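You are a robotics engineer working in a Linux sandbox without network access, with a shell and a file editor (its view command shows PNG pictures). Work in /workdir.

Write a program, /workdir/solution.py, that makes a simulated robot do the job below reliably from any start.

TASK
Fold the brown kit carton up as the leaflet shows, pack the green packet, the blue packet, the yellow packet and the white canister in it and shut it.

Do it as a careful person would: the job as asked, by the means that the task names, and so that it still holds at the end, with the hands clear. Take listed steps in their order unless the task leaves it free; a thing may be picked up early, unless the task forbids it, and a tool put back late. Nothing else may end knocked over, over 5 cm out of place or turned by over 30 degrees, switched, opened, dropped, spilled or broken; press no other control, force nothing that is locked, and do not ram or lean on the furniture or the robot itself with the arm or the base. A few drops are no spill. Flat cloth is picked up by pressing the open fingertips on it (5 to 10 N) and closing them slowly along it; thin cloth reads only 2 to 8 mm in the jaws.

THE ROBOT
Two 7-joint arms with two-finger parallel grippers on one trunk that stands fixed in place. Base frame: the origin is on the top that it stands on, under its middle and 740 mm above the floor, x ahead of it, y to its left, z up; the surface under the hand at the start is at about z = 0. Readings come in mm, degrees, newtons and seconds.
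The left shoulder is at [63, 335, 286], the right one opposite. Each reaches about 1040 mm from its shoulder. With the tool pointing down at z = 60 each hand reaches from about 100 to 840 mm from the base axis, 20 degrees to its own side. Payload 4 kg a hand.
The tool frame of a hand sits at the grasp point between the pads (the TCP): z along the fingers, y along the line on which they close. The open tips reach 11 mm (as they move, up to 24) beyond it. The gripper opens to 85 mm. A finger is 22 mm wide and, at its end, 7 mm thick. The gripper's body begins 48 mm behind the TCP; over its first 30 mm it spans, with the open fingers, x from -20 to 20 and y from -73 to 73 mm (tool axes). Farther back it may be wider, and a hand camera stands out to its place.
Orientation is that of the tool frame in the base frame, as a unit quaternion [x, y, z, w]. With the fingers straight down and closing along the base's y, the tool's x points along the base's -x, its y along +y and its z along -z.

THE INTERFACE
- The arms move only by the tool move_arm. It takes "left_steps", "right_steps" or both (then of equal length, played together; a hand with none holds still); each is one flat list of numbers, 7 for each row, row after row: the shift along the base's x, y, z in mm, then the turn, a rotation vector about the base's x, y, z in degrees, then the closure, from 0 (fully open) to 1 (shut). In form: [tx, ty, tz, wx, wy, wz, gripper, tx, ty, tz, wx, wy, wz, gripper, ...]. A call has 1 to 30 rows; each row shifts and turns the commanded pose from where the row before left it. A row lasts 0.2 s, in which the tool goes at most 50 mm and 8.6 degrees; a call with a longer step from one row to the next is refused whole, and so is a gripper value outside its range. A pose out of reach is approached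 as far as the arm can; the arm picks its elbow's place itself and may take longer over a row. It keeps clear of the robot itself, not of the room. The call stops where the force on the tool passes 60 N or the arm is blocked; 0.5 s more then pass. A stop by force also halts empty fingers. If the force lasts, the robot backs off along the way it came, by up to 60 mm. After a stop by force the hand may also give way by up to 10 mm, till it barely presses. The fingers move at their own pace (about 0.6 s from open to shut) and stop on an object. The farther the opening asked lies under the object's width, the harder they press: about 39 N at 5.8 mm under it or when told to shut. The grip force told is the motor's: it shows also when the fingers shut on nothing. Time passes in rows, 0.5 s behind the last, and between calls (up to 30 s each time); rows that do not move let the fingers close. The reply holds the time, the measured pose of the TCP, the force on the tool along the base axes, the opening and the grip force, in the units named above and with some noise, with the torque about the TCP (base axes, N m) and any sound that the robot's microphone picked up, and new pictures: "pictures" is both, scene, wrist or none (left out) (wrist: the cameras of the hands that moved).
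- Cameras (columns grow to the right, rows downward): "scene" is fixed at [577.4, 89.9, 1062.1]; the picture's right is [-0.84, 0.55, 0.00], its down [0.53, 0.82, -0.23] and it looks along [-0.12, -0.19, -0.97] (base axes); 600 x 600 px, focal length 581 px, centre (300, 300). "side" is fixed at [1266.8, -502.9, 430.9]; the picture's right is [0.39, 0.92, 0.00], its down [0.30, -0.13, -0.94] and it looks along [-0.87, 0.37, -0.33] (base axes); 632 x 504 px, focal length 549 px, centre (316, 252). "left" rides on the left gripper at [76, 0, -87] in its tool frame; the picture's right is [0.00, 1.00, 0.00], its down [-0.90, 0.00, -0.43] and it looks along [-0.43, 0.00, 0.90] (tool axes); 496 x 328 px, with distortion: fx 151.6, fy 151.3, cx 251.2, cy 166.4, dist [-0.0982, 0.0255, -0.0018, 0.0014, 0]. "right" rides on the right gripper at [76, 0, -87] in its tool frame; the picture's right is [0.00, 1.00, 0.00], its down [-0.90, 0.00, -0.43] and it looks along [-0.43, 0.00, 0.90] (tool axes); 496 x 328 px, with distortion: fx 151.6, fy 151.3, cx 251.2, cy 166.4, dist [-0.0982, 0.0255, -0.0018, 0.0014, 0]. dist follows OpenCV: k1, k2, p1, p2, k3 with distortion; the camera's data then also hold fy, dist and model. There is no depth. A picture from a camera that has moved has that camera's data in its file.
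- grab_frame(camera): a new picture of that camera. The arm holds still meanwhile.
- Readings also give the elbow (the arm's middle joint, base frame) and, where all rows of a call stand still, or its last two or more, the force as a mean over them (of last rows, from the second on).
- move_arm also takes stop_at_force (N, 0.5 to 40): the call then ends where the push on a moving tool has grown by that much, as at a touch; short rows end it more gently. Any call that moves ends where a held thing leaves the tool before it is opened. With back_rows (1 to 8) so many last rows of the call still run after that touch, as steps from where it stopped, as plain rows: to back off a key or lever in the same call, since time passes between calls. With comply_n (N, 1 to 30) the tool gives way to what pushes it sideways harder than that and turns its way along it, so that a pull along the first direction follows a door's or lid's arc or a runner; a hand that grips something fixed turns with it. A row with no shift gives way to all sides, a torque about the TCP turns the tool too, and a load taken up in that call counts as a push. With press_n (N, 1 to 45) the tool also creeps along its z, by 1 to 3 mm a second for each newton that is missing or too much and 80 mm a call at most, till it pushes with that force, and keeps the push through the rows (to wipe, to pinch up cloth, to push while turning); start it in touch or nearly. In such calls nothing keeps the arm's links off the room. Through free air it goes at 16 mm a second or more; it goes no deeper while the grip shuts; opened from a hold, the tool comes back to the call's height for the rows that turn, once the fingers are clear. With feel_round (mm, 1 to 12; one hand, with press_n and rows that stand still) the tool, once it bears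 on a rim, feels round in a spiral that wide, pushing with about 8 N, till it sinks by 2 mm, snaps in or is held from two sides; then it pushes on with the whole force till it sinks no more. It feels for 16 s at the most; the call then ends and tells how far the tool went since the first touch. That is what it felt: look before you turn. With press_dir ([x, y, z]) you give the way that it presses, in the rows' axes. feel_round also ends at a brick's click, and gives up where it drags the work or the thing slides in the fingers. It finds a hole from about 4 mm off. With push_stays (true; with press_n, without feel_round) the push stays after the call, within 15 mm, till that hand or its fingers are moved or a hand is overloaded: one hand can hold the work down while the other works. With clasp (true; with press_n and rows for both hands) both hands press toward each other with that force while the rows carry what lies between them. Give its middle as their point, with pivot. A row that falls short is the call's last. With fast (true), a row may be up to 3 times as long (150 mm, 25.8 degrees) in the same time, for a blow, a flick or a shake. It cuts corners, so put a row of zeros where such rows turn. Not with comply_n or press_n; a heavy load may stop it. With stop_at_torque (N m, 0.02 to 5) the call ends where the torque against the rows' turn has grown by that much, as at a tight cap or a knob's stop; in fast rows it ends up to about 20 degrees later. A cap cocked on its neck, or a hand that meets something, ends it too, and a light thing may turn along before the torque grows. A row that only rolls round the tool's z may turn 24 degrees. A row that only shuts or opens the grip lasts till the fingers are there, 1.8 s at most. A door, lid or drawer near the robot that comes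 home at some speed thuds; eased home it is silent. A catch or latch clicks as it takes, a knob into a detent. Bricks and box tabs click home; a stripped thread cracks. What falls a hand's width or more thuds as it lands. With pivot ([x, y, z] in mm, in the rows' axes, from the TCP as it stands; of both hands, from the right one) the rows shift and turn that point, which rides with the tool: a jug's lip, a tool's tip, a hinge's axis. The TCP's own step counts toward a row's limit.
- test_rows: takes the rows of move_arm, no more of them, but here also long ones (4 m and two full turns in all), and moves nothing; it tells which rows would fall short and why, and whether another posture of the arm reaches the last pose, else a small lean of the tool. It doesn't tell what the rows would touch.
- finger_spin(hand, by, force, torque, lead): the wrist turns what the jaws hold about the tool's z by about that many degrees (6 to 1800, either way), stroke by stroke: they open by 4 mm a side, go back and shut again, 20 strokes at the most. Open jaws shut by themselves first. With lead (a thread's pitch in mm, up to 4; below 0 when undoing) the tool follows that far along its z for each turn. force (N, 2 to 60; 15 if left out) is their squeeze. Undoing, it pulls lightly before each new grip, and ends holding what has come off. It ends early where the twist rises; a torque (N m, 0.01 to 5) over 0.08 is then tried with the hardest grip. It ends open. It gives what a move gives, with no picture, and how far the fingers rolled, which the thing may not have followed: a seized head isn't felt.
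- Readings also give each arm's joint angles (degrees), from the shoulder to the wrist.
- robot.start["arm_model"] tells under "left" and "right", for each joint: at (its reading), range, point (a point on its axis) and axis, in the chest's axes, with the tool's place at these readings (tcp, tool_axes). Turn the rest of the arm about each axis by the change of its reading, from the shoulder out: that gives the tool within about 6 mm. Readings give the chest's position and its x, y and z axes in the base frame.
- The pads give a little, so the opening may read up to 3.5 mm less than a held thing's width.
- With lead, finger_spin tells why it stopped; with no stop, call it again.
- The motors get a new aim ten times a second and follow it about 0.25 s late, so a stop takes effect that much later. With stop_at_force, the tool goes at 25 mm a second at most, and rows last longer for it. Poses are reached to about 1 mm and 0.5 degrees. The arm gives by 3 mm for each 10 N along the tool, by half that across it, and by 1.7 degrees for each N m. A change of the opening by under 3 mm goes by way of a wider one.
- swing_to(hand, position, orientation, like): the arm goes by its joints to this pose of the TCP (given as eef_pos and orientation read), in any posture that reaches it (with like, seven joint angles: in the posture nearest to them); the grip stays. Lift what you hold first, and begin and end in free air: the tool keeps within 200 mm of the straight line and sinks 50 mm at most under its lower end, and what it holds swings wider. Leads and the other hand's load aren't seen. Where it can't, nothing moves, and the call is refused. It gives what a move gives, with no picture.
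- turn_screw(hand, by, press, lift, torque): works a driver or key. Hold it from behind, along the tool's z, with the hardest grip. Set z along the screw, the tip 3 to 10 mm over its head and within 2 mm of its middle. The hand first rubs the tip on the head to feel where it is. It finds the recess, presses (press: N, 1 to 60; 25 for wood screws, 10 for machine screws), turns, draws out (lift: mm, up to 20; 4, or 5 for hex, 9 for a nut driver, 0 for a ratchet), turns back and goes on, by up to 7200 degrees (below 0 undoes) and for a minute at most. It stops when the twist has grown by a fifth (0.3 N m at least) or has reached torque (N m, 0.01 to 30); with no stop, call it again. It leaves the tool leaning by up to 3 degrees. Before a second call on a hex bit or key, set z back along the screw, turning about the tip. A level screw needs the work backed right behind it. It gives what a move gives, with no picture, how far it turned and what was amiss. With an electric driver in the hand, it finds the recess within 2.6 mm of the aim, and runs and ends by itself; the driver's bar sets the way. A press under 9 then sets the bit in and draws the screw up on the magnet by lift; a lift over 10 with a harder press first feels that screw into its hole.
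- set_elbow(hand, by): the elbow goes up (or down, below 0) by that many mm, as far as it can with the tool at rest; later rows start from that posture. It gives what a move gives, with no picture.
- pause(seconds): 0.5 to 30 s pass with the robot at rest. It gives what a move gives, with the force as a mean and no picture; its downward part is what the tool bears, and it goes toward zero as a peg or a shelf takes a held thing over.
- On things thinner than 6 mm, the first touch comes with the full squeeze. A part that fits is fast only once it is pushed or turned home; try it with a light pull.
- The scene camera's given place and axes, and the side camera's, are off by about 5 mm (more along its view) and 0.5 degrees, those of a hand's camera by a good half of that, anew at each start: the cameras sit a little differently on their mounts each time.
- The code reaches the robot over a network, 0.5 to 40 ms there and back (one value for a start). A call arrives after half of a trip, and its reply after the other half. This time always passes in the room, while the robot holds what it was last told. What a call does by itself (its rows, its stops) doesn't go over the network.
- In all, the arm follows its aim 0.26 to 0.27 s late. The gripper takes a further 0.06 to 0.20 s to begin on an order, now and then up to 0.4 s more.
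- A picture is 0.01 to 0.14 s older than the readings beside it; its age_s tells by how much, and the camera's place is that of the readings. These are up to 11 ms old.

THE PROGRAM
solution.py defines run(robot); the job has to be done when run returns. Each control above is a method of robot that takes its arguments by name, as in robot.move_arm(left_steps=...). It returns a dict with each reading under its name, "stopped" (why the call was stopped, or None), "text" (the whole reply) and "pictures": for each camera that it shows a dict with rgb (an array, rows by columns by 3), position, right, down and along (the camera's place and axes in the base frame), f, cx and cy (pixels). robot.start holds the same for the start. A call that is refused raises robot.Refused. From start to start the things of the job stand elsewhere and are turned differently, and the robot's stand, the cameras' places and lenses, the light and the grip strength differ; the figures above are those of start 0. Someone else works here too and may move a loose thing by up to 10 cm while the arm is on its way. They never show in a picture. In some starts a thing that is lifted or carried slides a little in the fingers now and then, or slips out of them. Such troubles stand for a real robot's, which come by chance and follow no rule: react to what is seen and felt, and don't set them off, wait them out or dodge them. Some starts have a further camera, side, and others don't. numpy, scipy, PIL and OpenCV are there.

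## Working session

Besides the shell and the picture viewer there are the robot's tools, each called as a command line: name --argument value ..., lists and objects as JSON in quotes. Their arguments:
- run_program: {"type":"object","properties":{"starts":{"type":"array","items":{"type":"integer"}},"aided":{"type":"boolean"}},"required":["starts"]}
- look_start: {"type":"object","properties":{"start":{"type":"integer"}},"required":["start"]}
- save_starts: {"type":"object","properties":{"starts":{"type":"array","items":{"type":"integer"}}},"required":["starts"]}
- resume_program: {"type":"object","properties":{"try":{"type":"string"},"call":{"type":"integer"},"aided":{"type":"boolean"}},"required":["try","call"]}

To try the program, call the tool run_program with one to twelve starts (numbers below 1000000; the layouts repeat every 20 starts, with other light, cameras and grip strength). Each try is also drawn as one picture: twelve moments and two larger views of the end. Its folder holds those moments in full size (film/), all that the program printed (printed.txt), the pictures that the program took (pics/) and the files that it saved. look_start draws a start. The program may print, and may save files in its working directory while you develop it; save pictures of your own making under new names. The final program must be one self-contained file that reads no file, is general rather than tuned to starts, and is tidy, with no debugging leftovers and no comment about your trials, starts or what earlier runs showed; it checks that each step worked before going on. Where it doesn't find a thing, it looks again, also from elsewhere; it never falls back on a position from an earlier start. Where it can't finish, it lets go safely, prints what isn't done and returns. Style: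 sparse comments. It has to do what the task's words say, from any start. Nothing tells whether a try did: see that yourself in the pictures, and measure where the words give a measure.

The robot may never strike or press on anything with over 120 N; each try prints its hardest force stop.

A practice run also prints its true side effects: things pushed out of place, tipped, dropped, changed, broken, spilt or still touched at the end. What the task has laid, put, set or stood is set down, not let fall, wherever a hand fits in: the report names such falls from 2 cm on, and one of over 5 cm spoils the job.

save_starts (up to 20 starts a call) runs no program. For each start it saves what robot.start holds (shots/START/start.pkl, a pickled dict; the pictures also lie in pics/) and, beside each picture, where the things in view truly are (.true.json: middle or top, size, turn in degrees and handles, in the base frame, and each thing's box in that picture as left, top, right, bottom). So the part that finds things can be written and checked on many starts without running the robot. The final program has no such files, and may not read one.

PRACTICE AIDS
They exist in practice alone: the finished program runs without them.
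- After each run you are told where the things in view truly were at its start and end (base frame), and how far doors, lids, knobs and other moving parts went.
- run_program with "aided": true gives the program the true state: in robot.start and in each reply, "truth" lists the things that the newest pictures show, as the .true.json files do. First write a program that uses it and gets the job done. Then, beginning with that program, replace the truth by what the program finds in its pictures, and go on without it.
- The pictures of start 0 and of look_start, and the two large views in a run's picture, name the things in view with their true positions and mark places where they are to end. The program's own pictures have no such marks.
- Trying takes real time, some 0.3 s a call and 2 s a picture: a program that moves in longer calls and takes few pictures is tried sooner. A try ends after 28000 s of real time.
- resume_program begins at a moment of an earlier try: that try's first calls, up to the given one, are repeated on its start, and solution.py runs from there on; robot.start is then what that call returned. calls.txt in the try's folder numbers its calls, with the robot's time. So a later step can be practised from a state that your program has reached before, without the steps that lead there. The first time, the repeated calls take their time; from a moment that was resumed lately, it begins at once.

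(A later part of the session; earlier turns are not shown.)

```bash
cd /workdir; cat src/p1_geo.py src/p2_arm.py
```

```text
"""Fold the kit carton up, pack the three packets and the canister in it and shut it.

Lengths are in mm and angles in degrees. The carton's frame lies in the middle of its base,
with x toward the front wall and z up.
"""
import itertools
import re
from collections import namedtuple

import cv2
import numpy as np
from scipy.optimize import least_squares
from scipy.spatial.transform import Rotation

X, Y, Z = np.eye(3)
HANDS = ("left", "right")
SIGNS = (1, -1)


class Setback(Exception):
    """A step did not work, and may be tried again."""


class GiveUp(Exception):
    """The job cannot be finished."""


# ---------------------------------------------------------------- geometry

def vec(*values):
    return np.array(values, float)


def sin(deg):
    return np.sin(np.radians(deg))


def cos(deg):
    return np.cos(np.radians(deg))


def atan(y, x):
    return np.degrees(np.arctan2(y, x))


def wrap(deg):
    return (deg + 180) % 360 - 180


def norm(v):
    return np.linalg.norm(v, axis=-1)


def turn(axis, deg):
    """Rotation about a unit axis; deg may be an array."""
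    k = np.cross(np.eye(3), axis)
    deg = np.asarray(deg, float)[..., None, None]
    return np.eye(3) + sin(deg) * k + (1 - cos(deg)) * (k @ k)


def pose(rotation, point):
    T = np.eye(4)
    T[:3, :3], T[:3, 3] = rotation, point
    return T


def shift(offset):
    return pose(np.eye(3), offset)


def about(point, axis, deg):
    rotation = turn(axis, deg)
    return pose(rotation, point - rotation @ point)


def on_table(x, y, yaw):
    return pose(turn(Z, yaw), (x, y, 0))


def apply(T, points):
    return np.asarray(points, float) @ T[:3, :3].T + T[:3, 3]


def at_height(points, z):
    return np.column_stack([np.asarray(points, float)[:, :2], np.full(len(points), z)])


def rectangle(x0, x1, y0, y1):
    return vec((x0, y0), (x1, y0), (x1, y1), (x0, y1))


def hull(points):
    return cv2.convexHull(np.asarray(points, np.float32)[:, :2].copy())[:, 0].astype(float)


def outside(polygon, points):
    """Distance of points from a convex, anticlockwise polygon; negative inside."""
    along = np.roll(polygon, -1, 0) - polygon
    d = np.asarray(points, float)[..., None, :2] - polygon
    t = np.clip((d * along).sum(-1) / (along * along).sum(-1), 0, 1)
    within = (along[:, 0] * d[..., 1] - along[:, 1] * d[..., 0] >= 0).all(-1)
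    return np.where(within, -1, 1) * norm(d - t[..., None] * along).min(-1)


# ---------------------------------------------------------------- the carton and the things

CARD, CREASE_Z, WALL = 3.1, 1.6, 49.2
Panel = namedtuple("Panel", "parent crease out outline")


def cut_blank():
    def across(*half):
        return list(half) + [(x, -y) for x, y in half[::-1]]

    panels = {
        "base": (None, (0, 0), X, across((71.5, 91.5), (-71.5, 91.5))),
        "front": ("base", (71.5, 0), X, across((120.7, 93), (71.5, 93))),
        "top": ("front", (120.7, 0), X, across((127.5, 90), (120.7, 90))),
        "inner": ("top", (127.5, 0), X, across((175, 38), (178, 39), (178, 67), (175, 68), (175, 87), (127.5, 90))),
        "back": ("base", (-71.5, 0), -X, across((-71.5, 93), (-120.6, 93))),
        "lid": ("back", (-120.6, 0), -X, across((-120.6, 87), (-254, 87))),
        "flap": ("lid", (-254, 0), -X, across((-254, 82), (-294.5, 70))),
    }
    wing = (-126.5, 87), (-130, 97), (-138, 106), (-150, 115.5), (-171.5, 127), (-231, 127.5), (-245.5, 87)
    for s in SIGNS:
        panels["side", s] = ("base", (0, s * 91.5), s * Y, rectangle(-68.3, 68.3, s * 91.5, s * 140.7))
        panels["wing", s] = ("lid", (-203, s * 87), s * Y, [(x, s * y) for x, y in wing])
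        for end, tip in ((1, 126), (-1, 123.7)):
            ear = (68.3, 95.5), (tip, 95.5), (tip, 128.5), (tip - 18, 138), (68.3, 138)
            panels["ear", end, s] = (("side", s), (end * 68.3, s * 117), end * X, [(end * x, s * y) for x, y in ear])
    return {name: Panel(parent, vec(*crease, CREASE_Z), out, vec(*outline))
            for name, (parent, crease, out, outline) in panels.items()}


PANELS = cut_blank()


class Carton:
    """Where the carton lies and how far each crease is bent."""

    def __init__(self, place, bends=()):
        self.place = vec(*place)
        self.bends = {**dict.fromkeys(PANELS, 0.0), **dict(bends)}
        self.frame = on_table(*place)

    def moved(self, place):
        return Carton(place, self.bends)

    def bent(self, bends):
        return Carton(self.place, {**self.bends, **bends})

    def panel_frames(self):
        frames = {None: self.frame}
        for name, p in PANELS.items():
            frames[name] = frames[p.parent] @ about(p.crease, (p.out[1], -p.out[0], 0), self.bends[name])
        return frames

    def slabs(self):
        """For each panel, the corners of its lower and its upper face."""
        frames = self.panel_frames()
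        return {name: np.stack([apply(frames[name], at_height(p.outline, z)) for z in (0.1, CARD)])
                for name, p in PANELS.items()}

    def corners(self):
        return np.vstack([slab[1] for slab in self.slabs().values()])


THING_HEIGHT = 18
Thing = namedtuple("Thing", "length width slot")
THINGS = {
    "green packet": Thing(54, 38, (-30, 29)),
    "blue packet": Thing(54, 38, (-30, -29)),
    "yellow packet": Thing(45, 30, (29, 29)),
    "white canister": Thing(30, 30, (27, -29)),
}

# The leaflet is a slanted board on a stand; it faces its frame's -y.
BOARD = vec((-210, -96, 0), (210, -96, 0), (210, 45, 265), (-210, 45, 265))
STAND = rectangle(-210, 210, -96, 96)


def leaflet_distance(leaflet, points):
    x, y, z = np.moveaxis(apply(np.linalg.inv(leaflet), points), -1, 0)
    faces = np.stack([np.abs(x) - 210, -0.883 * (y + 96) + 0.470 * z, y - 96, z - 265], -1)
    return np.where(faces.max(-1) > 0, norm(np.maximum(faces, 0)), faces.max(-1))


# ---------------------------------------------------------------- the arms

UPPER_ARM, FOREARM, HAND = 421.0, 314.4, 311.0
TIP = 24.0
SWIVELS = vec(0, 25, -25, 50, -50)
HAND_BALLS = vec(
    (0, 0, 10, 14), (0, 25, -30, 18), (0, -25, -30, 18), (0, 45, -60, 25), (0, -45, -60, 25), (0, 0, -90, 42),
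    (0, 0, -140, 46), (0, 0, -195, 48), (0, 0, -250, 52), (78, 0, -90, 24), (58, 28, -152, 22), (58, -28, -152, 22),
    (-48, 0, -115, 26))
FOREARM_AT, UPPER_ARM_AT = np.linspace(0, 1, 7)[:, None], np.linspace(0.14, 0.82, 6)[:, None]
RADII = np.r_[HAND_BALLS[:, 3], [62] * len(FOREARM_AT), [64] * len(UPPER_ARM_AT)]
JOINT_LOW, JOINT_HIGH = vec(-175, -126, -175, 8, -175, -117, -175), vec(175, 126, 175, 145, 175, 117, 175)
MAST = vec((0, 0, 20, 50), (55, 0, 90, 38), (-60, 0, 90, 38), (-150, 0, 850, 75),
           *[(14 - 0.21 * z, 0, z, 45) for z in range(110, 800, 75)])


def upright(camera_side):
    """Tool axes with the fingers straight down."""
    return np.column_stack([camera_side, np.cross(-Z, camera_side), -Z])


class Arm:
    """A shoulder-elbow-wrist arm. Its angles q are the joint readings with like signs on both sides."""

    def __init__(self, start, hand):
        self.side = 1 if hand == "left" else -1
        self.signs = vec(-self.side, 1, self.side, 1, self.side, 1, self.side)
        joints = vec(*start["arm_model"][hand]["point"]) + start["chest position"]
        self.shoulder = vec(*joints[0, :2], joints[1, 2])
        self.column = vec(*[(*self.shoulder[:2], z, 55) for z in np.linspace(30, self.shoulder[2], 5)])

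    def solve(self, T, swivel):
        """Angles for poses T with the third joint at swivel; NaN where they are out of reach."""
        R = T[..., :3, :3]
        d = T[..., :3, 3] - HAND * R[..., 2] - self.shoulder
        with np.errstate(invalid="ignore"):
            q4 = np.degrees(np.arccos((norm(d) ** 2 - UPPER_ARM ** 2 - FOREARM ** 2) / (2 * UPPER_ARM * FOREARM)))
            aside = FOREARM * sin(q4) * sin(swivel)
            ahead = np.sqrt(norm(d[..., :2]) ** 2 - aside ** 2)
        q1 = wrap(atan(d[..., 1], d[..., 0]) - atan(aside, ahead))
        q2 = atan(ahead, d[..., 2]) - atan(FOREARM * sin(q4) * cos(swivel), UPPER_ARM + FOREARM * cos(q4))
        W = np.swapaxes(turn(Z, q1) @ turn(Y, q2) @ turn(Z, swivel) @ turn(Y, q4), -1, -2) @ R
        wrist = (atan(W[..., 1, 2], W[..., 0, 2]), atan(norm(W[..., :2, 2]), W[..., 2, 2]),
                 atan(-W[..., 2, 1], W[..., 2, 0]))
        return np.stack(np.broadcast_arrays(q1, q2, swivel, q4, *wrist), -1)

    def links(self, q):
        """Elbow, wrist, tool point and tool axes."""
        q = np.moveaxis(q, -1, 0)
        upper = turn(Z, q[0]) @ turn(Y, q[1])
        fore = upper @ turn(Z, q[2]) @ turn(Y, q[3])
        axes = fore @ turn(Z, q[4]) @ turn(Y, q[5]) @ turn(Z, q[6] + 180)
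        elbow = self.shoulder + UPPER_ARM * upper[..., 2]
        wrist = elbow + FOREARM * fore[..., 2]
        return elbow, wrist, wrist + HAND * axes[..., 2], axes

    def balls(self, q):
        return self.balls_on(*self.links(q))

    def balls_on(self, elbow, wrist, point, axes):
        """Centres of the balls that stand for hand, forearm and upper arm."""
        elbow, wrist, point = elbow[..., None, :], wrist[..., None, :], point[..., None, :]
        return np.concatenate([point + HAND_BALLS[:, :3] @ np.swapaxes(axes, -1, -2),
                               wrist + FOREARM_AT * (elbow - wrist),
                               elbow + UPPER_ARM_AT * (self.shoulder - elbow)], -2)

    def tool_pose(self, q):
        _, _, point, axes = self.links(q)
        return pose(axes, point)

    def poised(self, bearing, radius, z, roll=0):
        """Angles with the tool pointing down, at a bearing from the shoulder."""
        out = turn(Z, bearing) @ X
        q = self.solve(pose(upright(out), self.shoulder * (1, 1, 0) + radius * out + z * Z), 0)
        return np.r_[q[:6], roll]


def joint_margin(q):
    return (np.minimum(q - JOINT_LOW, JOINT_HIGH - q) * (1, 1, 1, 1.5, 1, 1, 1)).min(-1)


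def ball_gaps(a, radii_a, b, radii_b):
    """The gap from each ball of a to the nearest ball of b."""
    squares = (a * a).sum(-1)[..., :, None] + (b * b).sum(-1)[..., None, :] - 2 * a @ np.swapaxes(b, -1, -2)
    return (np.sqrt(np.maximum(squares, 0)) - radii_b).min(-1) - radii_a


Way = namedtuple("Way", "score hand index q")


class Planner:
    """Rates paths by their room: degrees from the joint limits or mm from obstacles, whichever is less."""

    ENOUGH = 28

    def __init__(self, start):
        self.arms = {hand: Arm(start, hand) for hand in HANDS}
        self.fixed = np.vstack([MAST] + [arm.column for arm in self.arms.values()])
        self.feet = vec((0, 0), *[arm.shoulder[:2] for arm in self.arms.values()])
        self.leaflet, self.floor = None, 0
        self.chance = np.random.default_rng(0)

    def room(self, balls, obstacles=None):
        """How far each ball of an arm stays from everything else."""
        room = ball_gaps(balls, RADII, self.fixed[:, :3], self.fixed[:, 3])
        room[..., -3:] = np.inf
        if obstacles is not None:
            room = np.minimum(room, ball_gaps(balls, RADII, obstacles[:, :3], obstacles[:, 3]))
        if self.leaflet is not None:
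            room = np.minimum(room, leaflet_distance(self.leaflet, balls) - RADII - 10)
        return room

    def rate(self, hand, paths, obstacles=None):
        """Score, angles and balls of each path (an array of poses) in its best posture."""
        arm = self.arms[hand]
        q = arm.solve(paths[:, None], SWIVELS[:, None])
        balls = arm.balls(q)
        room = np.min([joint_margin(q), 1.3 * q[..., 5], self.room(balls, obstacles).min(-1)], 0)
        room = np.nan_to_num(room, nan=-99).min(-1)
        room[(np.abs(np.diff(q, axis=2)) > 150).any((2, 3))] = -99
        score = np.minimum(room, self.ENOUGH) - 0.05 * np.abs(SWIVELS) + 0.02 * arm.side * -SWIVELS
        best = np.arange(len(paths)), score.argmax(1)
        return score[best], q[best], balls[best]

    def one_hand(self, paths, obstacles, cost=0):
        ways = []
        for hand in HANDS:
            score, q, _ = self.rate(hand, paths, obstacles[hand])
            score = score - cost - 0.02 * np.nan_to_num(np.abs(q[:, :, [0, 6]]).max(1).sum(-1))
            ways.append(Way(score.max(), hand, score.argmax(), q[score.argmax()]))
        return max(ways, key=lambda way: way.score)

    def two_hands(self, holds, works, together, costs):
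        """The best pair of a holding and a working path; together lists the keys that are held at one time."""
        pairs = []
        for holder, worker in (HANDS, HANDS[::-1]):
            (hold_score, hold_q, a), (work_score, work_q, b) = self.rate(holder, holds), self.rate(worker, works)
            score = np.minimum.outer(hold_score, work_score)
            i, j = np.nonzero(score >= 0)
            if len(i):
                gap = ball_gaps(a[:, together[0]][i], RADII, b[:, together[1]][j], RADII).min((1, 2))
                score[i, j] = np.minimum(score[i, j], 1.5 * gap + 12)
            i, j = np.unravel_index((score - costs[holder]).argmax(), score.shape)
            pairs.append((Way(score[i, j] - costs[holder][i, j], holder, i, hold_q[i]),
                          Way(score[i, j], worker, j, work_q[j])))
        return max(pairs, key=lambda pair: pair[0].score)

    def route(self, hand, start, goal, obstacles):
        """Postures through which the arm swings clear of everything from start to goal."""
        arm = self.arms[hand]

        def room(q):
            balls = arm.balls(q)
            return np.minimum(self.room(balls, obstacles), balls[..., 2] - RADII - self.floor)

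        def legs(a, b):
            """The cost of straight swings, and how deep they cut into things. Near its ends a route may be tight."""
            q = np.linspace(*np.broadcast_arrays(a, b), 32)
            had = room(q)
            wanted = np.min([room(end) + 0.5 * np.abs(q - end).max(-1)[..., None] for end in (start, goal)], 0)
            lack = np.maximum(0, np.minimum(wanted, 40) - had - 2).max((0, -1))
            return lack + 0.005 * np.abs(q[-1] - q[0]).max(-1) + 0.5, (np.minimum(wanted, 10) - had).max((0, -1))

        routes = [(*legs(start, goal), [])]
        if routes[0][0] > 2:
            stops = self.stops_between(arm, start, goal)
            stops = stops[room(stops).min(-1) > 25]
            (out, out_cut), (home, home_cut) = legs(start, stops), legs(stops, goal)
            routes += zip(out + home, np.maximum(out_cut, home_cut), stops[:, None])
            if min(route[0] for route in routes) > 4 and len(stops):
                i, j = vec(*itertools.product(out.argsort()[:10], home.argsort()[:10])).astype(int).T
                cost, cut = legs(stops[i], stops[j])
                routes += zip(out[i] + cost + home[j], np.max([out_cut[i], cut, home_cut[j]], 0), zip(stops[i], stops[j]))
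        _, cut, stops = min(routes, key=lambda route: route[0])
        if cut > 18:
            raise Setback("the arm has no free way")
        return [start, *stops, goal]

    def stops_between(self, arm, start, goal):
        """Postures to try on the way: over both ends, drawn in toward the shoulder, and some at random."""
        stops = []
        for q in (start, goal):
            for offset in itertools.product((0, -90, 90), (0, -90, 90), (110, 230)):
                stop = arm.solve(shift(offset) @ arm.tool_pose(q), q[2])
                stops.append(stop if q[5] > 0 else np.r_[stop[:4], wrap(stop[4] + 180), -stop[5], wrap(stop[6] + 180)])
            stops += [arm.poised(q[0] + aside, 330, z, q[6]) for aside in (0, 30, -30) for z in (300, 450)]
        scatter = self.chance.normal(0, 1, (80, 7)) * (25, 25, 25, 25, 25, 30, 25)
        stops = np.vstack([stops, np.linspace(start, goal, len(scatter)) + scatter])
        return stops[np.nan_to_num(joint_margin(stops)) > 5]
```

```bash
cd /workdir; cat src/p3_see.py
```

```text
# ---------------------------------------------------------------- seeing

CARD_WARMTH = 0.13
CAMERA_DOUBT = {"scene": (6, 0.5), "side": (6, 0.5), "left": (2.5, 0.3), "right": (2.5, 0.3)}


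def grow(mask, pixels):
    return cv2.dilate(mask.astype(np.uint8), np.ones((2 * pixels + 1,) * 2, np.uint8)) > 0


def fill(image, points, value):
    if np.isfinite(points).all():
        cv2.fillConvexPoly(image, np.round(16 * hull(points)).astype(np.int32), value, shift=4)


def sample(image, uv):
    flat = np.nan_to_num(uv, nan=-9).reshape(-1, 2)
    grid = np.resize(flat, (-(-len(flat) // 1024), 1024, 2)).astype(np.float32)
    values = cv2.remap(image, grid, None, cv2.INTER_LINEAR, borderValue=float("nan"))
    return values.ravel()[:len(flat)].reshape(uv.shape[:-1])


class Camera:
    """The lens of a camera, its colour cast and the error of its mount."""

    def __init__(self, name, picture):
        self.name = name
        self.focal = vec(picture["f"], picture.get("fy", picture["f"]))
        self.centre = vec(picture["cx"], picture["cy"]) - 0.5
        self.dist = vec(*picture.get("dist", [0] * 5))
        self.error = np.zeros(6)
        rgb = picture["rgb"].reshape(-1, 3) + 1.0
        chroma = rgb / rgb.mean(1, keepdims=True)
        lit = (rgb.mean(1) > 50) & (rgb.max(1) < 245)
        self.cast = np.median(chroma[lit], 0)
        for _ in range(3):
            self.cast = np.median(chroma[lit & (np.abs(chroma - self.cast).max(1) < 0.05)], 0)
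        rows, columns = picture["rgb"].shape[:2]
        self.coarse = self.rays(np.stack(np.meshgrid(np.arange(1.5, columns, 4), np.arange(1.5, rows, 4)), -1))

    def distort(self, xy):
        k1, k2, p1, p2, k3 = self.dist
        x, y = xy[..., 0], xy[..., 1]
        r2 = x * x + y * y
        scale = np.where(r2 < 9, 1 + r2 * (k1 + r2 * (k2 + r2 * k3)), np.nan)
        return np.stack([x * scale + 2 * p1 * x * y + p2 * (r2 + 2 * x * x),
                         y * scale + 2 * p2 * x * y + p1 * (r2 + 2 * y * y)], -1)

    def rays(self, uv):
        seen = (uv - self.centre) / self.focal
        xy = seen.copy()
        for _ in range(25):
            xy += 0.5 * np.nan_to_num(seen - self.distort(xy))
        rays = np.concatenate([xy, np.ones_like(xy[..., :1])], -1)
        return rays / norm(rays)[..., None]


class View:
    """One picture, sorted by colour, with the parts that the robot hides marked blind."""

    def __init__(self, camera, picture, balls):
        self.camera = camera
        self.given = pose(np.column_stack([picture[k] for k in ("right", "down", "along")]), picture["position"])
        rgb = picture["rgb"].astype(np.float32) / camera.cast.astype(np.float32)
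        self.bright = rgb.mean(2)
        red, green, blue = np.moveaxis(rgb / (3 * self.bright[..., None] + 6), -1, 0)
        self.warmth = red - blue
        self.neutral = np.maximum(np.abs(self.warmth), np.abs(green - 1 / 3)) < 0.05
        greenish = green - np.maximum(red, blue) > 0.035
        self.colours = {
            "green packet": greenish,
            "blue packet": (blue - red > 0.09) & (self.bright > 0.25 * np.median(self.bright)),
            "yellow packet": (self.warmth > 0.08) & (green - blue > 0.6 * self.warmth + 0.016) & ~grow(greenish, 2),
        }
        self.dark = (self.bright < 0.6 * np.median(self.bright)) & (self.warmth < 0.05)
        self.hidden = self.covered_by(balls)
        self.card = self.board = None

    def pose(self, error=None):
        error = self.camera.error if error is None else error
        return self.given @ pose(Rotation.from_rotvec(np.radians(error[3:])).as_matrix(), error[:3])

    def project(self, points, error=None):
        T = self.pose(error)
        local = (points - T[:3, 3]) @ T[:3, :3]
        depth = np.where(local[..., 2:] > 5, local[..., 2:], np.nan)
        return self.camera.distort(local[..., :2] / depth) * self.camera.focal + self.camera.centre

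    def point_at(self, uv, z):
        T = self.pose()
        ray = T[:3, :3] @ self.camera.rays(uv)
        return T[:3, 3] + ray * (z - T[2, 3]) / min(ray[2], -1e-3)

    def full_size(self, coarse):
        return cv2.resize(coarse.astype(np.uint8), self.bright.shape[::-1], interpolation=cv2.INTER_NEAREST) > 0

    def covered_by(self, balls):
        centres = apply(np.linalg.inv(self.given), balls[:, :3])
        along = self.camera.coarse @ centres.T
        return self.full_size(((along > 0) & (norm(centres) ** 2 - along ** 2 < balls[:, 3] ** 2)).any(-1))

    def covered_by_leaflet(self, leaflet, margin=20):
        T = np.linalg.inv(leaflet) @ self.pose()
        rays = self.camera.coarse @ T[:3, :3].T
        normals = vec(X, -X, Y, Z, -Z, (0, -0.883, 0.470))
        gaps = vec(210, 210, 96, 265, -margin, 85) + margin - normals @ T[:3, 3]
        speed = rays @ normals.T + 1e-9
        enter, leave = np.where(speed < 0, gaps / speed, 0).max(-1), np.where(speed > 0, gaps / speed, 1e9).min(-1)
        return self.full_size(enter < leave)

    def sort_out(self, leaflet):
        """Make the card image: 1 on card, 0 off it and NaN where the picture cannot tell."""
        if leaflet is not None:
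            self.hidden = self.hidden | self.covered_by_leaflet(leaflet)
        coloured = cv2.morphologyEx(sum(self.colours.values()).astype(np.uint8), cv2.MORPH_OPEN, np.ones((2, 2)))
        blind = self.hidden | grow(self.dark, 1) | grow(coloured, 3)
        self.card = np.where(blind, np.nan, np.clip(self.warmth / CARD_WARMTH, -0.2, 1.2)).astype(np.float32)

    def draw(self, slabs):
        """Number each pixel by the panel seen there, from 1."""
        image = np.zeros(self.bright.shape, np.uint8)
        eye = self.given[:3, 3]
        order = sorted(enumerate(slabs.values(), 1), key=lambda s: (s[1][..., 2].max() > 8, -norm(s[1].mean((0, 1)) - eye)))
        for number, slab in order:
            rim = slab + np.linspace(0, 1, 4, endpoint=False)[:, None, None, None] * (np.roll(slab, -1, 1) - slab)
            uv = self.project(rim.reshape(-1, 3))
            uv = uv[np.isfinite(uv).all(1)]
            if len(uv) > 2:
                fill(image, uv, number)
        return image


def match_on_table(views, image_of, points, weights, cell):
    """The table pose at which weighted sample points best match an image of evidence (-1 to 1)."""
    xs, ys = np.arange(-700, 1300, cell), np.arange(-1400, 1400, cell)
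    grid = np.stack(np.meshgrid(xs, ys, indexing="ij"), -1)
    images = [image_of(view) for view in views]
    maps = {}
    for z in set(points[:, 2]):
        spots = np.concatenate([grid, np.full(grid.shape[:2] + (1,), z)], -1)
        seen = np.stack([sample(image, view.project(spots)) for view, image in zip(views, images)])
        maps[z] = np.nansum(seen, 0) / (np.isfinite(seen).sum(0) + 0.5)
    rim = int(norm(points[:, :2]).max() / cell) + 1
    best = -np.inf, None
    for yaw in np.arange(0, 360, cell / 2):
        total = 0
        for (i, j), z, weight in zip(np.round(points @ turn(Z, yaw).T / cell).astype(int)[:, :2] + rim, points[:, 2], weights):
            total = total + weight * maps[z][i:len(xs) - 2 * rim + i, j:len(ys) - 2 * rim + j]
        i, j = np.unravel_index(total.argmax(), total.shape)
        if total[i, j] > best[0]:
            best = total[i, j], vec(xs[i + rim], ys[j + rim], yaw)
    return best[0] / np.abs(weights).sum(), best[1]


def find_carton(views, carton):
    """Search the whole table for a carton that is folded as far as this one."""
    slabs = carton.moved((0, 0, 0)).slabs().values()
    grid = np.stack(np.meshgrid(np.arange(-325, 215, 20), np.arange(-170, 171, 20)), -1).reshape(-1, 2)
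    away = np.stack([outside(hull(slab.reshape(-1, 3)), grid) for slab in slabs])
    heights = vec(*[10 * round(slab[..., 2].mean() / 10) + CARD for slab in slabs])
    points = np.column_stack([grid, np.where(away < 1, heights[:, None], CARD).max(0)])
    near = away.min(0) < 35
    score, place = match_on_table(views, lambda view: 2 * np.clip(view.card, 0, 1) - 1,
                                  points[near], np.where(away.min(0)[near] < 1, 1.0, -1.0), 10)
    return carton.moved(place) if score > 0.35 else None


def find_leaflet(views, carton):
    """The best match for the leaflet's cream board, as its score and its frame."""
    def paper(view):
        warm = np.clip((cv2.blur(view.warmth, (5, 5)) - 0.012) / 0.02, -1, 1)
        return np.where(view.hidden | view.dark | grow(view.draw(carton.slabs()), 4), np.nan, warm).astype(np.float32)

    across, up = np.meshgrid(np.linspace(-255, 255, 18), np.linspace(-0.08, 1.08, 8))
    across, up = across.ravel(), up.ravel()
    points = np.column_stack([across, -96 + 141 * up - 10 * (up < 0), np.maximum(0, 265 * up)])
    on_board = (np.abs(across) < 210) & (up > 0) & (up < 1)
    score, place = match_on_table(views, paper, points, np.where(on_board, 1.0, -1.05), 12)
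    return score, on_table(*place)


def outline_samples():
    names, ends = [], []
    for name, panel in PANELS.items():
        for a, b in zip(panel.outline, np.roll(panel.outline, -1, 0)):
            length = norm(b - a)
            for t in np.arange(5, length - 3, 7):
                names.append(name)
                ends.append((a + (b - a) * t / length, a + (b - a) * (t + 2) / length))
    return vec(*[list(PANELS).index(name) for name in names]).astype(int), vec(*ends)


EDGE_PANEL, EDGE_ENDS = outline_samples()


def panel_points(carton, panel, points):
    frames = carton.panel_frames()
    T = np.stack([frames[name] for name in PANELS])[panel]
    return (T[:, :3, :3] @ points[..., None])[..., 0] + T[:, :3, 3]


def measure_edges(view, carton, reach):
    """Find the carton's silhouette within reach pixels of where the model has it."""
    shape = (view.draw(carton.slabs()) > 0).astype(np.float32)
    faces = np.stack([at_height(EDGE_ENDS[:, 0], z) for z in (0.1, CARD)])
    uv = np.stack([view.project(panel_points(carton, EDGE_PANEL, face)) for face in faces])
    ahead = view.project(panel_points(carton, EDGE_PANEL, at_height(EDGE_ENDS[:, 1], CARD))) - uv[1]
    normal = ahead[:, ::-1] * (1, -1) / norm(ahead)[:, None]
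    normal *= np.where(sample(shape, uv[1] + 3 * normal) > sample(shape, uv[1] - 3 * normal), -1, 1)[:, None]
    outer = (((uv[1] - uv[0]) * normal).sum(1) > 0).astype(int), np.arange(len(normal))
    points, uv = faces[outer], uv[outer]
    model = sample(shape, uv[:, None] + vec(-4, -1.5, 1.7, 3, 5)[:, None] * normal[:, None])
    keep = (model[:, :2].min(1) > 0.6) & (model[:, 2:].max(1) < 0.3)
    steps = np.arange(-reach - 4, reach + 4.1, 0.5)
    windows = np.lib.stride_tricks.sliding_window_view(
        sample(view.card, uv[:, None] + steps[:, None] * normal[:, None]), 17, axis=1)
    drop = np.nan_to_num(windows[..., :8].mean(-1) - windows[..., 9:].mean(-1))
    at = (drop - 0.01 * np.abs(steps[8:-8])).argmax(1)
    window = windows[np.arange(len(at)), at]
    inner, beyond = window[:, :3].mean(1), window[:, -3:].mean(1)
    keep &= np.isfinite(window).all(1)
    in_sight = keep.sum()
    keep &= (inner > 0.65) & (beyond < 0.3)
    cover = (window[keep] - beyond[keep, None]) / (inner - beyond)[keep, None]
    offset = steps[at[keep]] + 0.5 * cover.sum(1) - 0.25
    return EDGE_PANEL[keep], points[keep], normal[keep], (uv[keep] * normal[keep]).sum(1) + offset, in_sight


def fit_carton(views, carton, loose=(), calibrate=False, reaches=(8, 4, 2)):
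    """Fit the carton's place, the loose bends and, if asked, the camera mounts to the silhouettes.

    Each picture may also shift a little. Gives the model and the share of the outline in sight that agrees with it.
    """
    cameras = list({view.camera for view in views}) if calibrate else []
    parts = np.cumsum((3, len(loose), 2 * len(views)))
    start = np.concatenate([carton.place, [carton.bends[name] for name in loose], np.zeros(2 * len(views) + 6 * len(cameras))])
    doubt = np.concatenate([(10, 10, 4), [5] * len(loose), [0.1 if calibrate else 0.35] * (2 * len(views)),
                            *[np.repeat(CAMERA_DOUBT[c.name], 3) for c in cameras]])
    x = np.concatenate([start[:parts[-1]], *[c.error for c in cameras]])

    def unpack(x):
        place, bends, shifts, errors = np.split(x, parts)
        for camera, error in zip(cameras, errors.reshape(-1, 6)):
            camera.error = error
        return carton.moved(place).bent(dict(zip(loose, bends))), shifts.reshape(-1, 2)

    def misses(x):
        model, shifts = unpack(x)
        return np.nan_to_num(np.concatenate([((view.project(panel_points(model, panel, points)) + by) * normal).sum(1) - seen
                                             for view, by, (panel, points, normal, seen, _) in zip(views, shifts, edges)]))

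    def residuals(x, scale):
        miss = misses(x)
        return np.r_[np.sign(miss) * scale * np.sqrt(np.log1p((miss / scale) ** 2)), 0.5 * (x - start) / doubt]

    for reach in reaches:
        edges = [measure_edges(view, unpack(x)[0], reach) for view in views]
        x = least_squares(residuals, x, bounds=(start - 5 * doubt, start + 5 * doubt), x_scale=doubt, max_nfev=12,
                          args=(0.25 * reach,)).x
    return unpack(x)[0], (np.abs(misses(x)) < 1.2).sum() / max(20, sum(e[-1] for e in edges))


def misfit(views, carton, regions):
    """How badly a model explains the pictures' colour and shading within the given regions."""
    slabs, total = carton.slabs(), 0.0
    for view, region in zip(views, regions):
        panel = view.draw(slabs)[region]
        shade = np.log(view.bright[region] + 5)
        mean = np.bincount(panel, shade) / np.maximum(np.bincount(panel), 1)
        total += np.abs(np.clip(view.card[region], 0, 1) - (panel > 0)).sum()
        total += 3 * np.minimum(np.abs(shade - mean[panel]), 0.25).sum()
    return total


def choose(views, models):
    """The index of the model that the pictures bear out best."""
    regions = []
    for view in views:
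        drawn = np.stack([view.draw(model.slabs()) for model in models])
        regions.append(grow((drawn != drawn[0]).any(0), 4) & np.isfinite(view.card))
    return int(np.argmin([misfit(views, model, regions) for model in models]))


def thing_outline(name):
    thing = THINGS[name]
    if thing.length == thing.width:
        return np.column_stack([cos(np.arange(0, 360, 30)), sin(np.arange(0, 360, 30))]) * thing.width / 2
    return rectangle(-thing.length, thing.length, -thing.width, thing.width) / 2


def blobs(mask):
    mask = cv2.morphologyEx(mask.astype(np.uint8), cv2.MORPH_CLOSE, np.ones((3, 3)))
    contours = cv2.findContours(mask, cv2.RETR_EXTERNAL, cv2.CHAIN_APPROX_SIMPLE)[0]
    pixel = rectangle(-0.3, 0.3, -0.3, 0.3)
    return [hull((c + pixel).reshape(-1, 2)) for c in contours if cv2.contourArea(cv2.convexHull(c)) > 25]


def share(mask, polygon):
    inside = np.zeros(mask.shape, np.uint8)
    fill(inside, polygon, 1)
    return mask[inside > 0].mean()


def middle(polygon):
    m = cv2.moments(polygon.astype(np.float32))
    return vec(m["m10"], m["m01"]) / m["m00"]


def overlap(a, b):
    a, b = a.astype(np.float32), b.astype(np.float32)
    both = cv2.intersectConvexConvex(a, b)[0]
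    return both / (cv2.contourArea(a) + cv2.contourArea(b) - both)


def sightings(view, name, white, blind):
    """Blobs that have the thing's colour and silhouette, as (weight, x, y, yaw)."""
    outline = thing_outline(name)
    shapes = [np.vstack([at_height(outline, 0), at_height(outline, THING_HEIGHT)])]
    if name in view.colours:
        colour, yaws = view.colours[name], np.arange(0, 180, 4)
        candidates = [blob for blob in blobs(colour) + blobs(colour | white)
                      if share(colour, blob) > 0.2 and share(white, blob) > 0.06]
    else:
        packets = np.zeros(white.shape, np.uint8)
        for blob in itertools.chain(*map(blobs, view.colours.values())):
            fill(packets, blob, 1)
        candidates, yaws = blobs(white & view.neutral & ~grow(packets, 1)), [0]
        shapes.append(at_height(outline, THING_HEIGHT))
    found = []
    for blob in candidates:
        centre, tried = middle(blob), []
        if np.isnan(sample(blind, blob)).any() or norm(view.point_at(centre, 0)) > 1100:
            continue
        for shape, yaw in itertools.product(shapes, yaws):
            spot = view.point_at(centre, shape[:, 2].mean())
            uv = view.project(apply(on_table(*spot[:2], yaw), shape))
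            if np.isfinite(uv).all():
                drawn = hull(uv)
                off = middle(drawn) - centre
                tried.append((overlap(drawn - off, blob), yaw, *(centre - off), spot[2]))
        if tried and max(tried)[0] > 0.72:
            fit, yaw, u, v, z = max(tried)
            spot, eye = view.point_at(vec(u, v), z), view.given[:3, 3]
            steep = eye[2] / norm(eye - spot)
            found.append(((fit - 0.68) * steep ** 2 * np.sqrt(cv2.contourArea(blob.astype(np.float32))), *spot[:2], yaw))
    return found


def find_things(views, carton, names):
    """The place (x, y, yaw) of each of these things that the views show."""
    raised = {name: slab for name, slab in carton.slabs().items() if slab[..., 2].max() > 60}
    seen = {name: [] for name in names}
    for view in views:
        blind = view.hidden | (view.draw(raised) > 0)
        blind[[0, 1, -2, -1]] = blind[:, [0, 1, -2, -1]] = True
        ground = cv2.medianBlur(np.clip(view.bright, 0, 255).astype(np.uint8), 61)
        white = (view.bright > 1.2 * np.maximum(ground, np.median(view.bright))) & (view.warmth < 0.09)
        for name in names:
            seen[name] += sightings(view, name, white, np.where(blind, np.nan, 0).astype(np.float32))
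    places = {}
    for name in names:
        found = vec(*seen[name])
        if len(found):
            agree = norm(found[:, None, 1:3] - found[:, 1:3]) < 20
            weight, x, y, yaw = found[agree[(agree @ found[:, 0]).argmax()]].T
            weight = weight ** 2 / (weight ** 2).sum()
            places[name] = vec(weight @ x, weight @ y, atan(weight @ sin(2 * yaw), weight @ cos(2 * yaw)) / 2)
    return places
```

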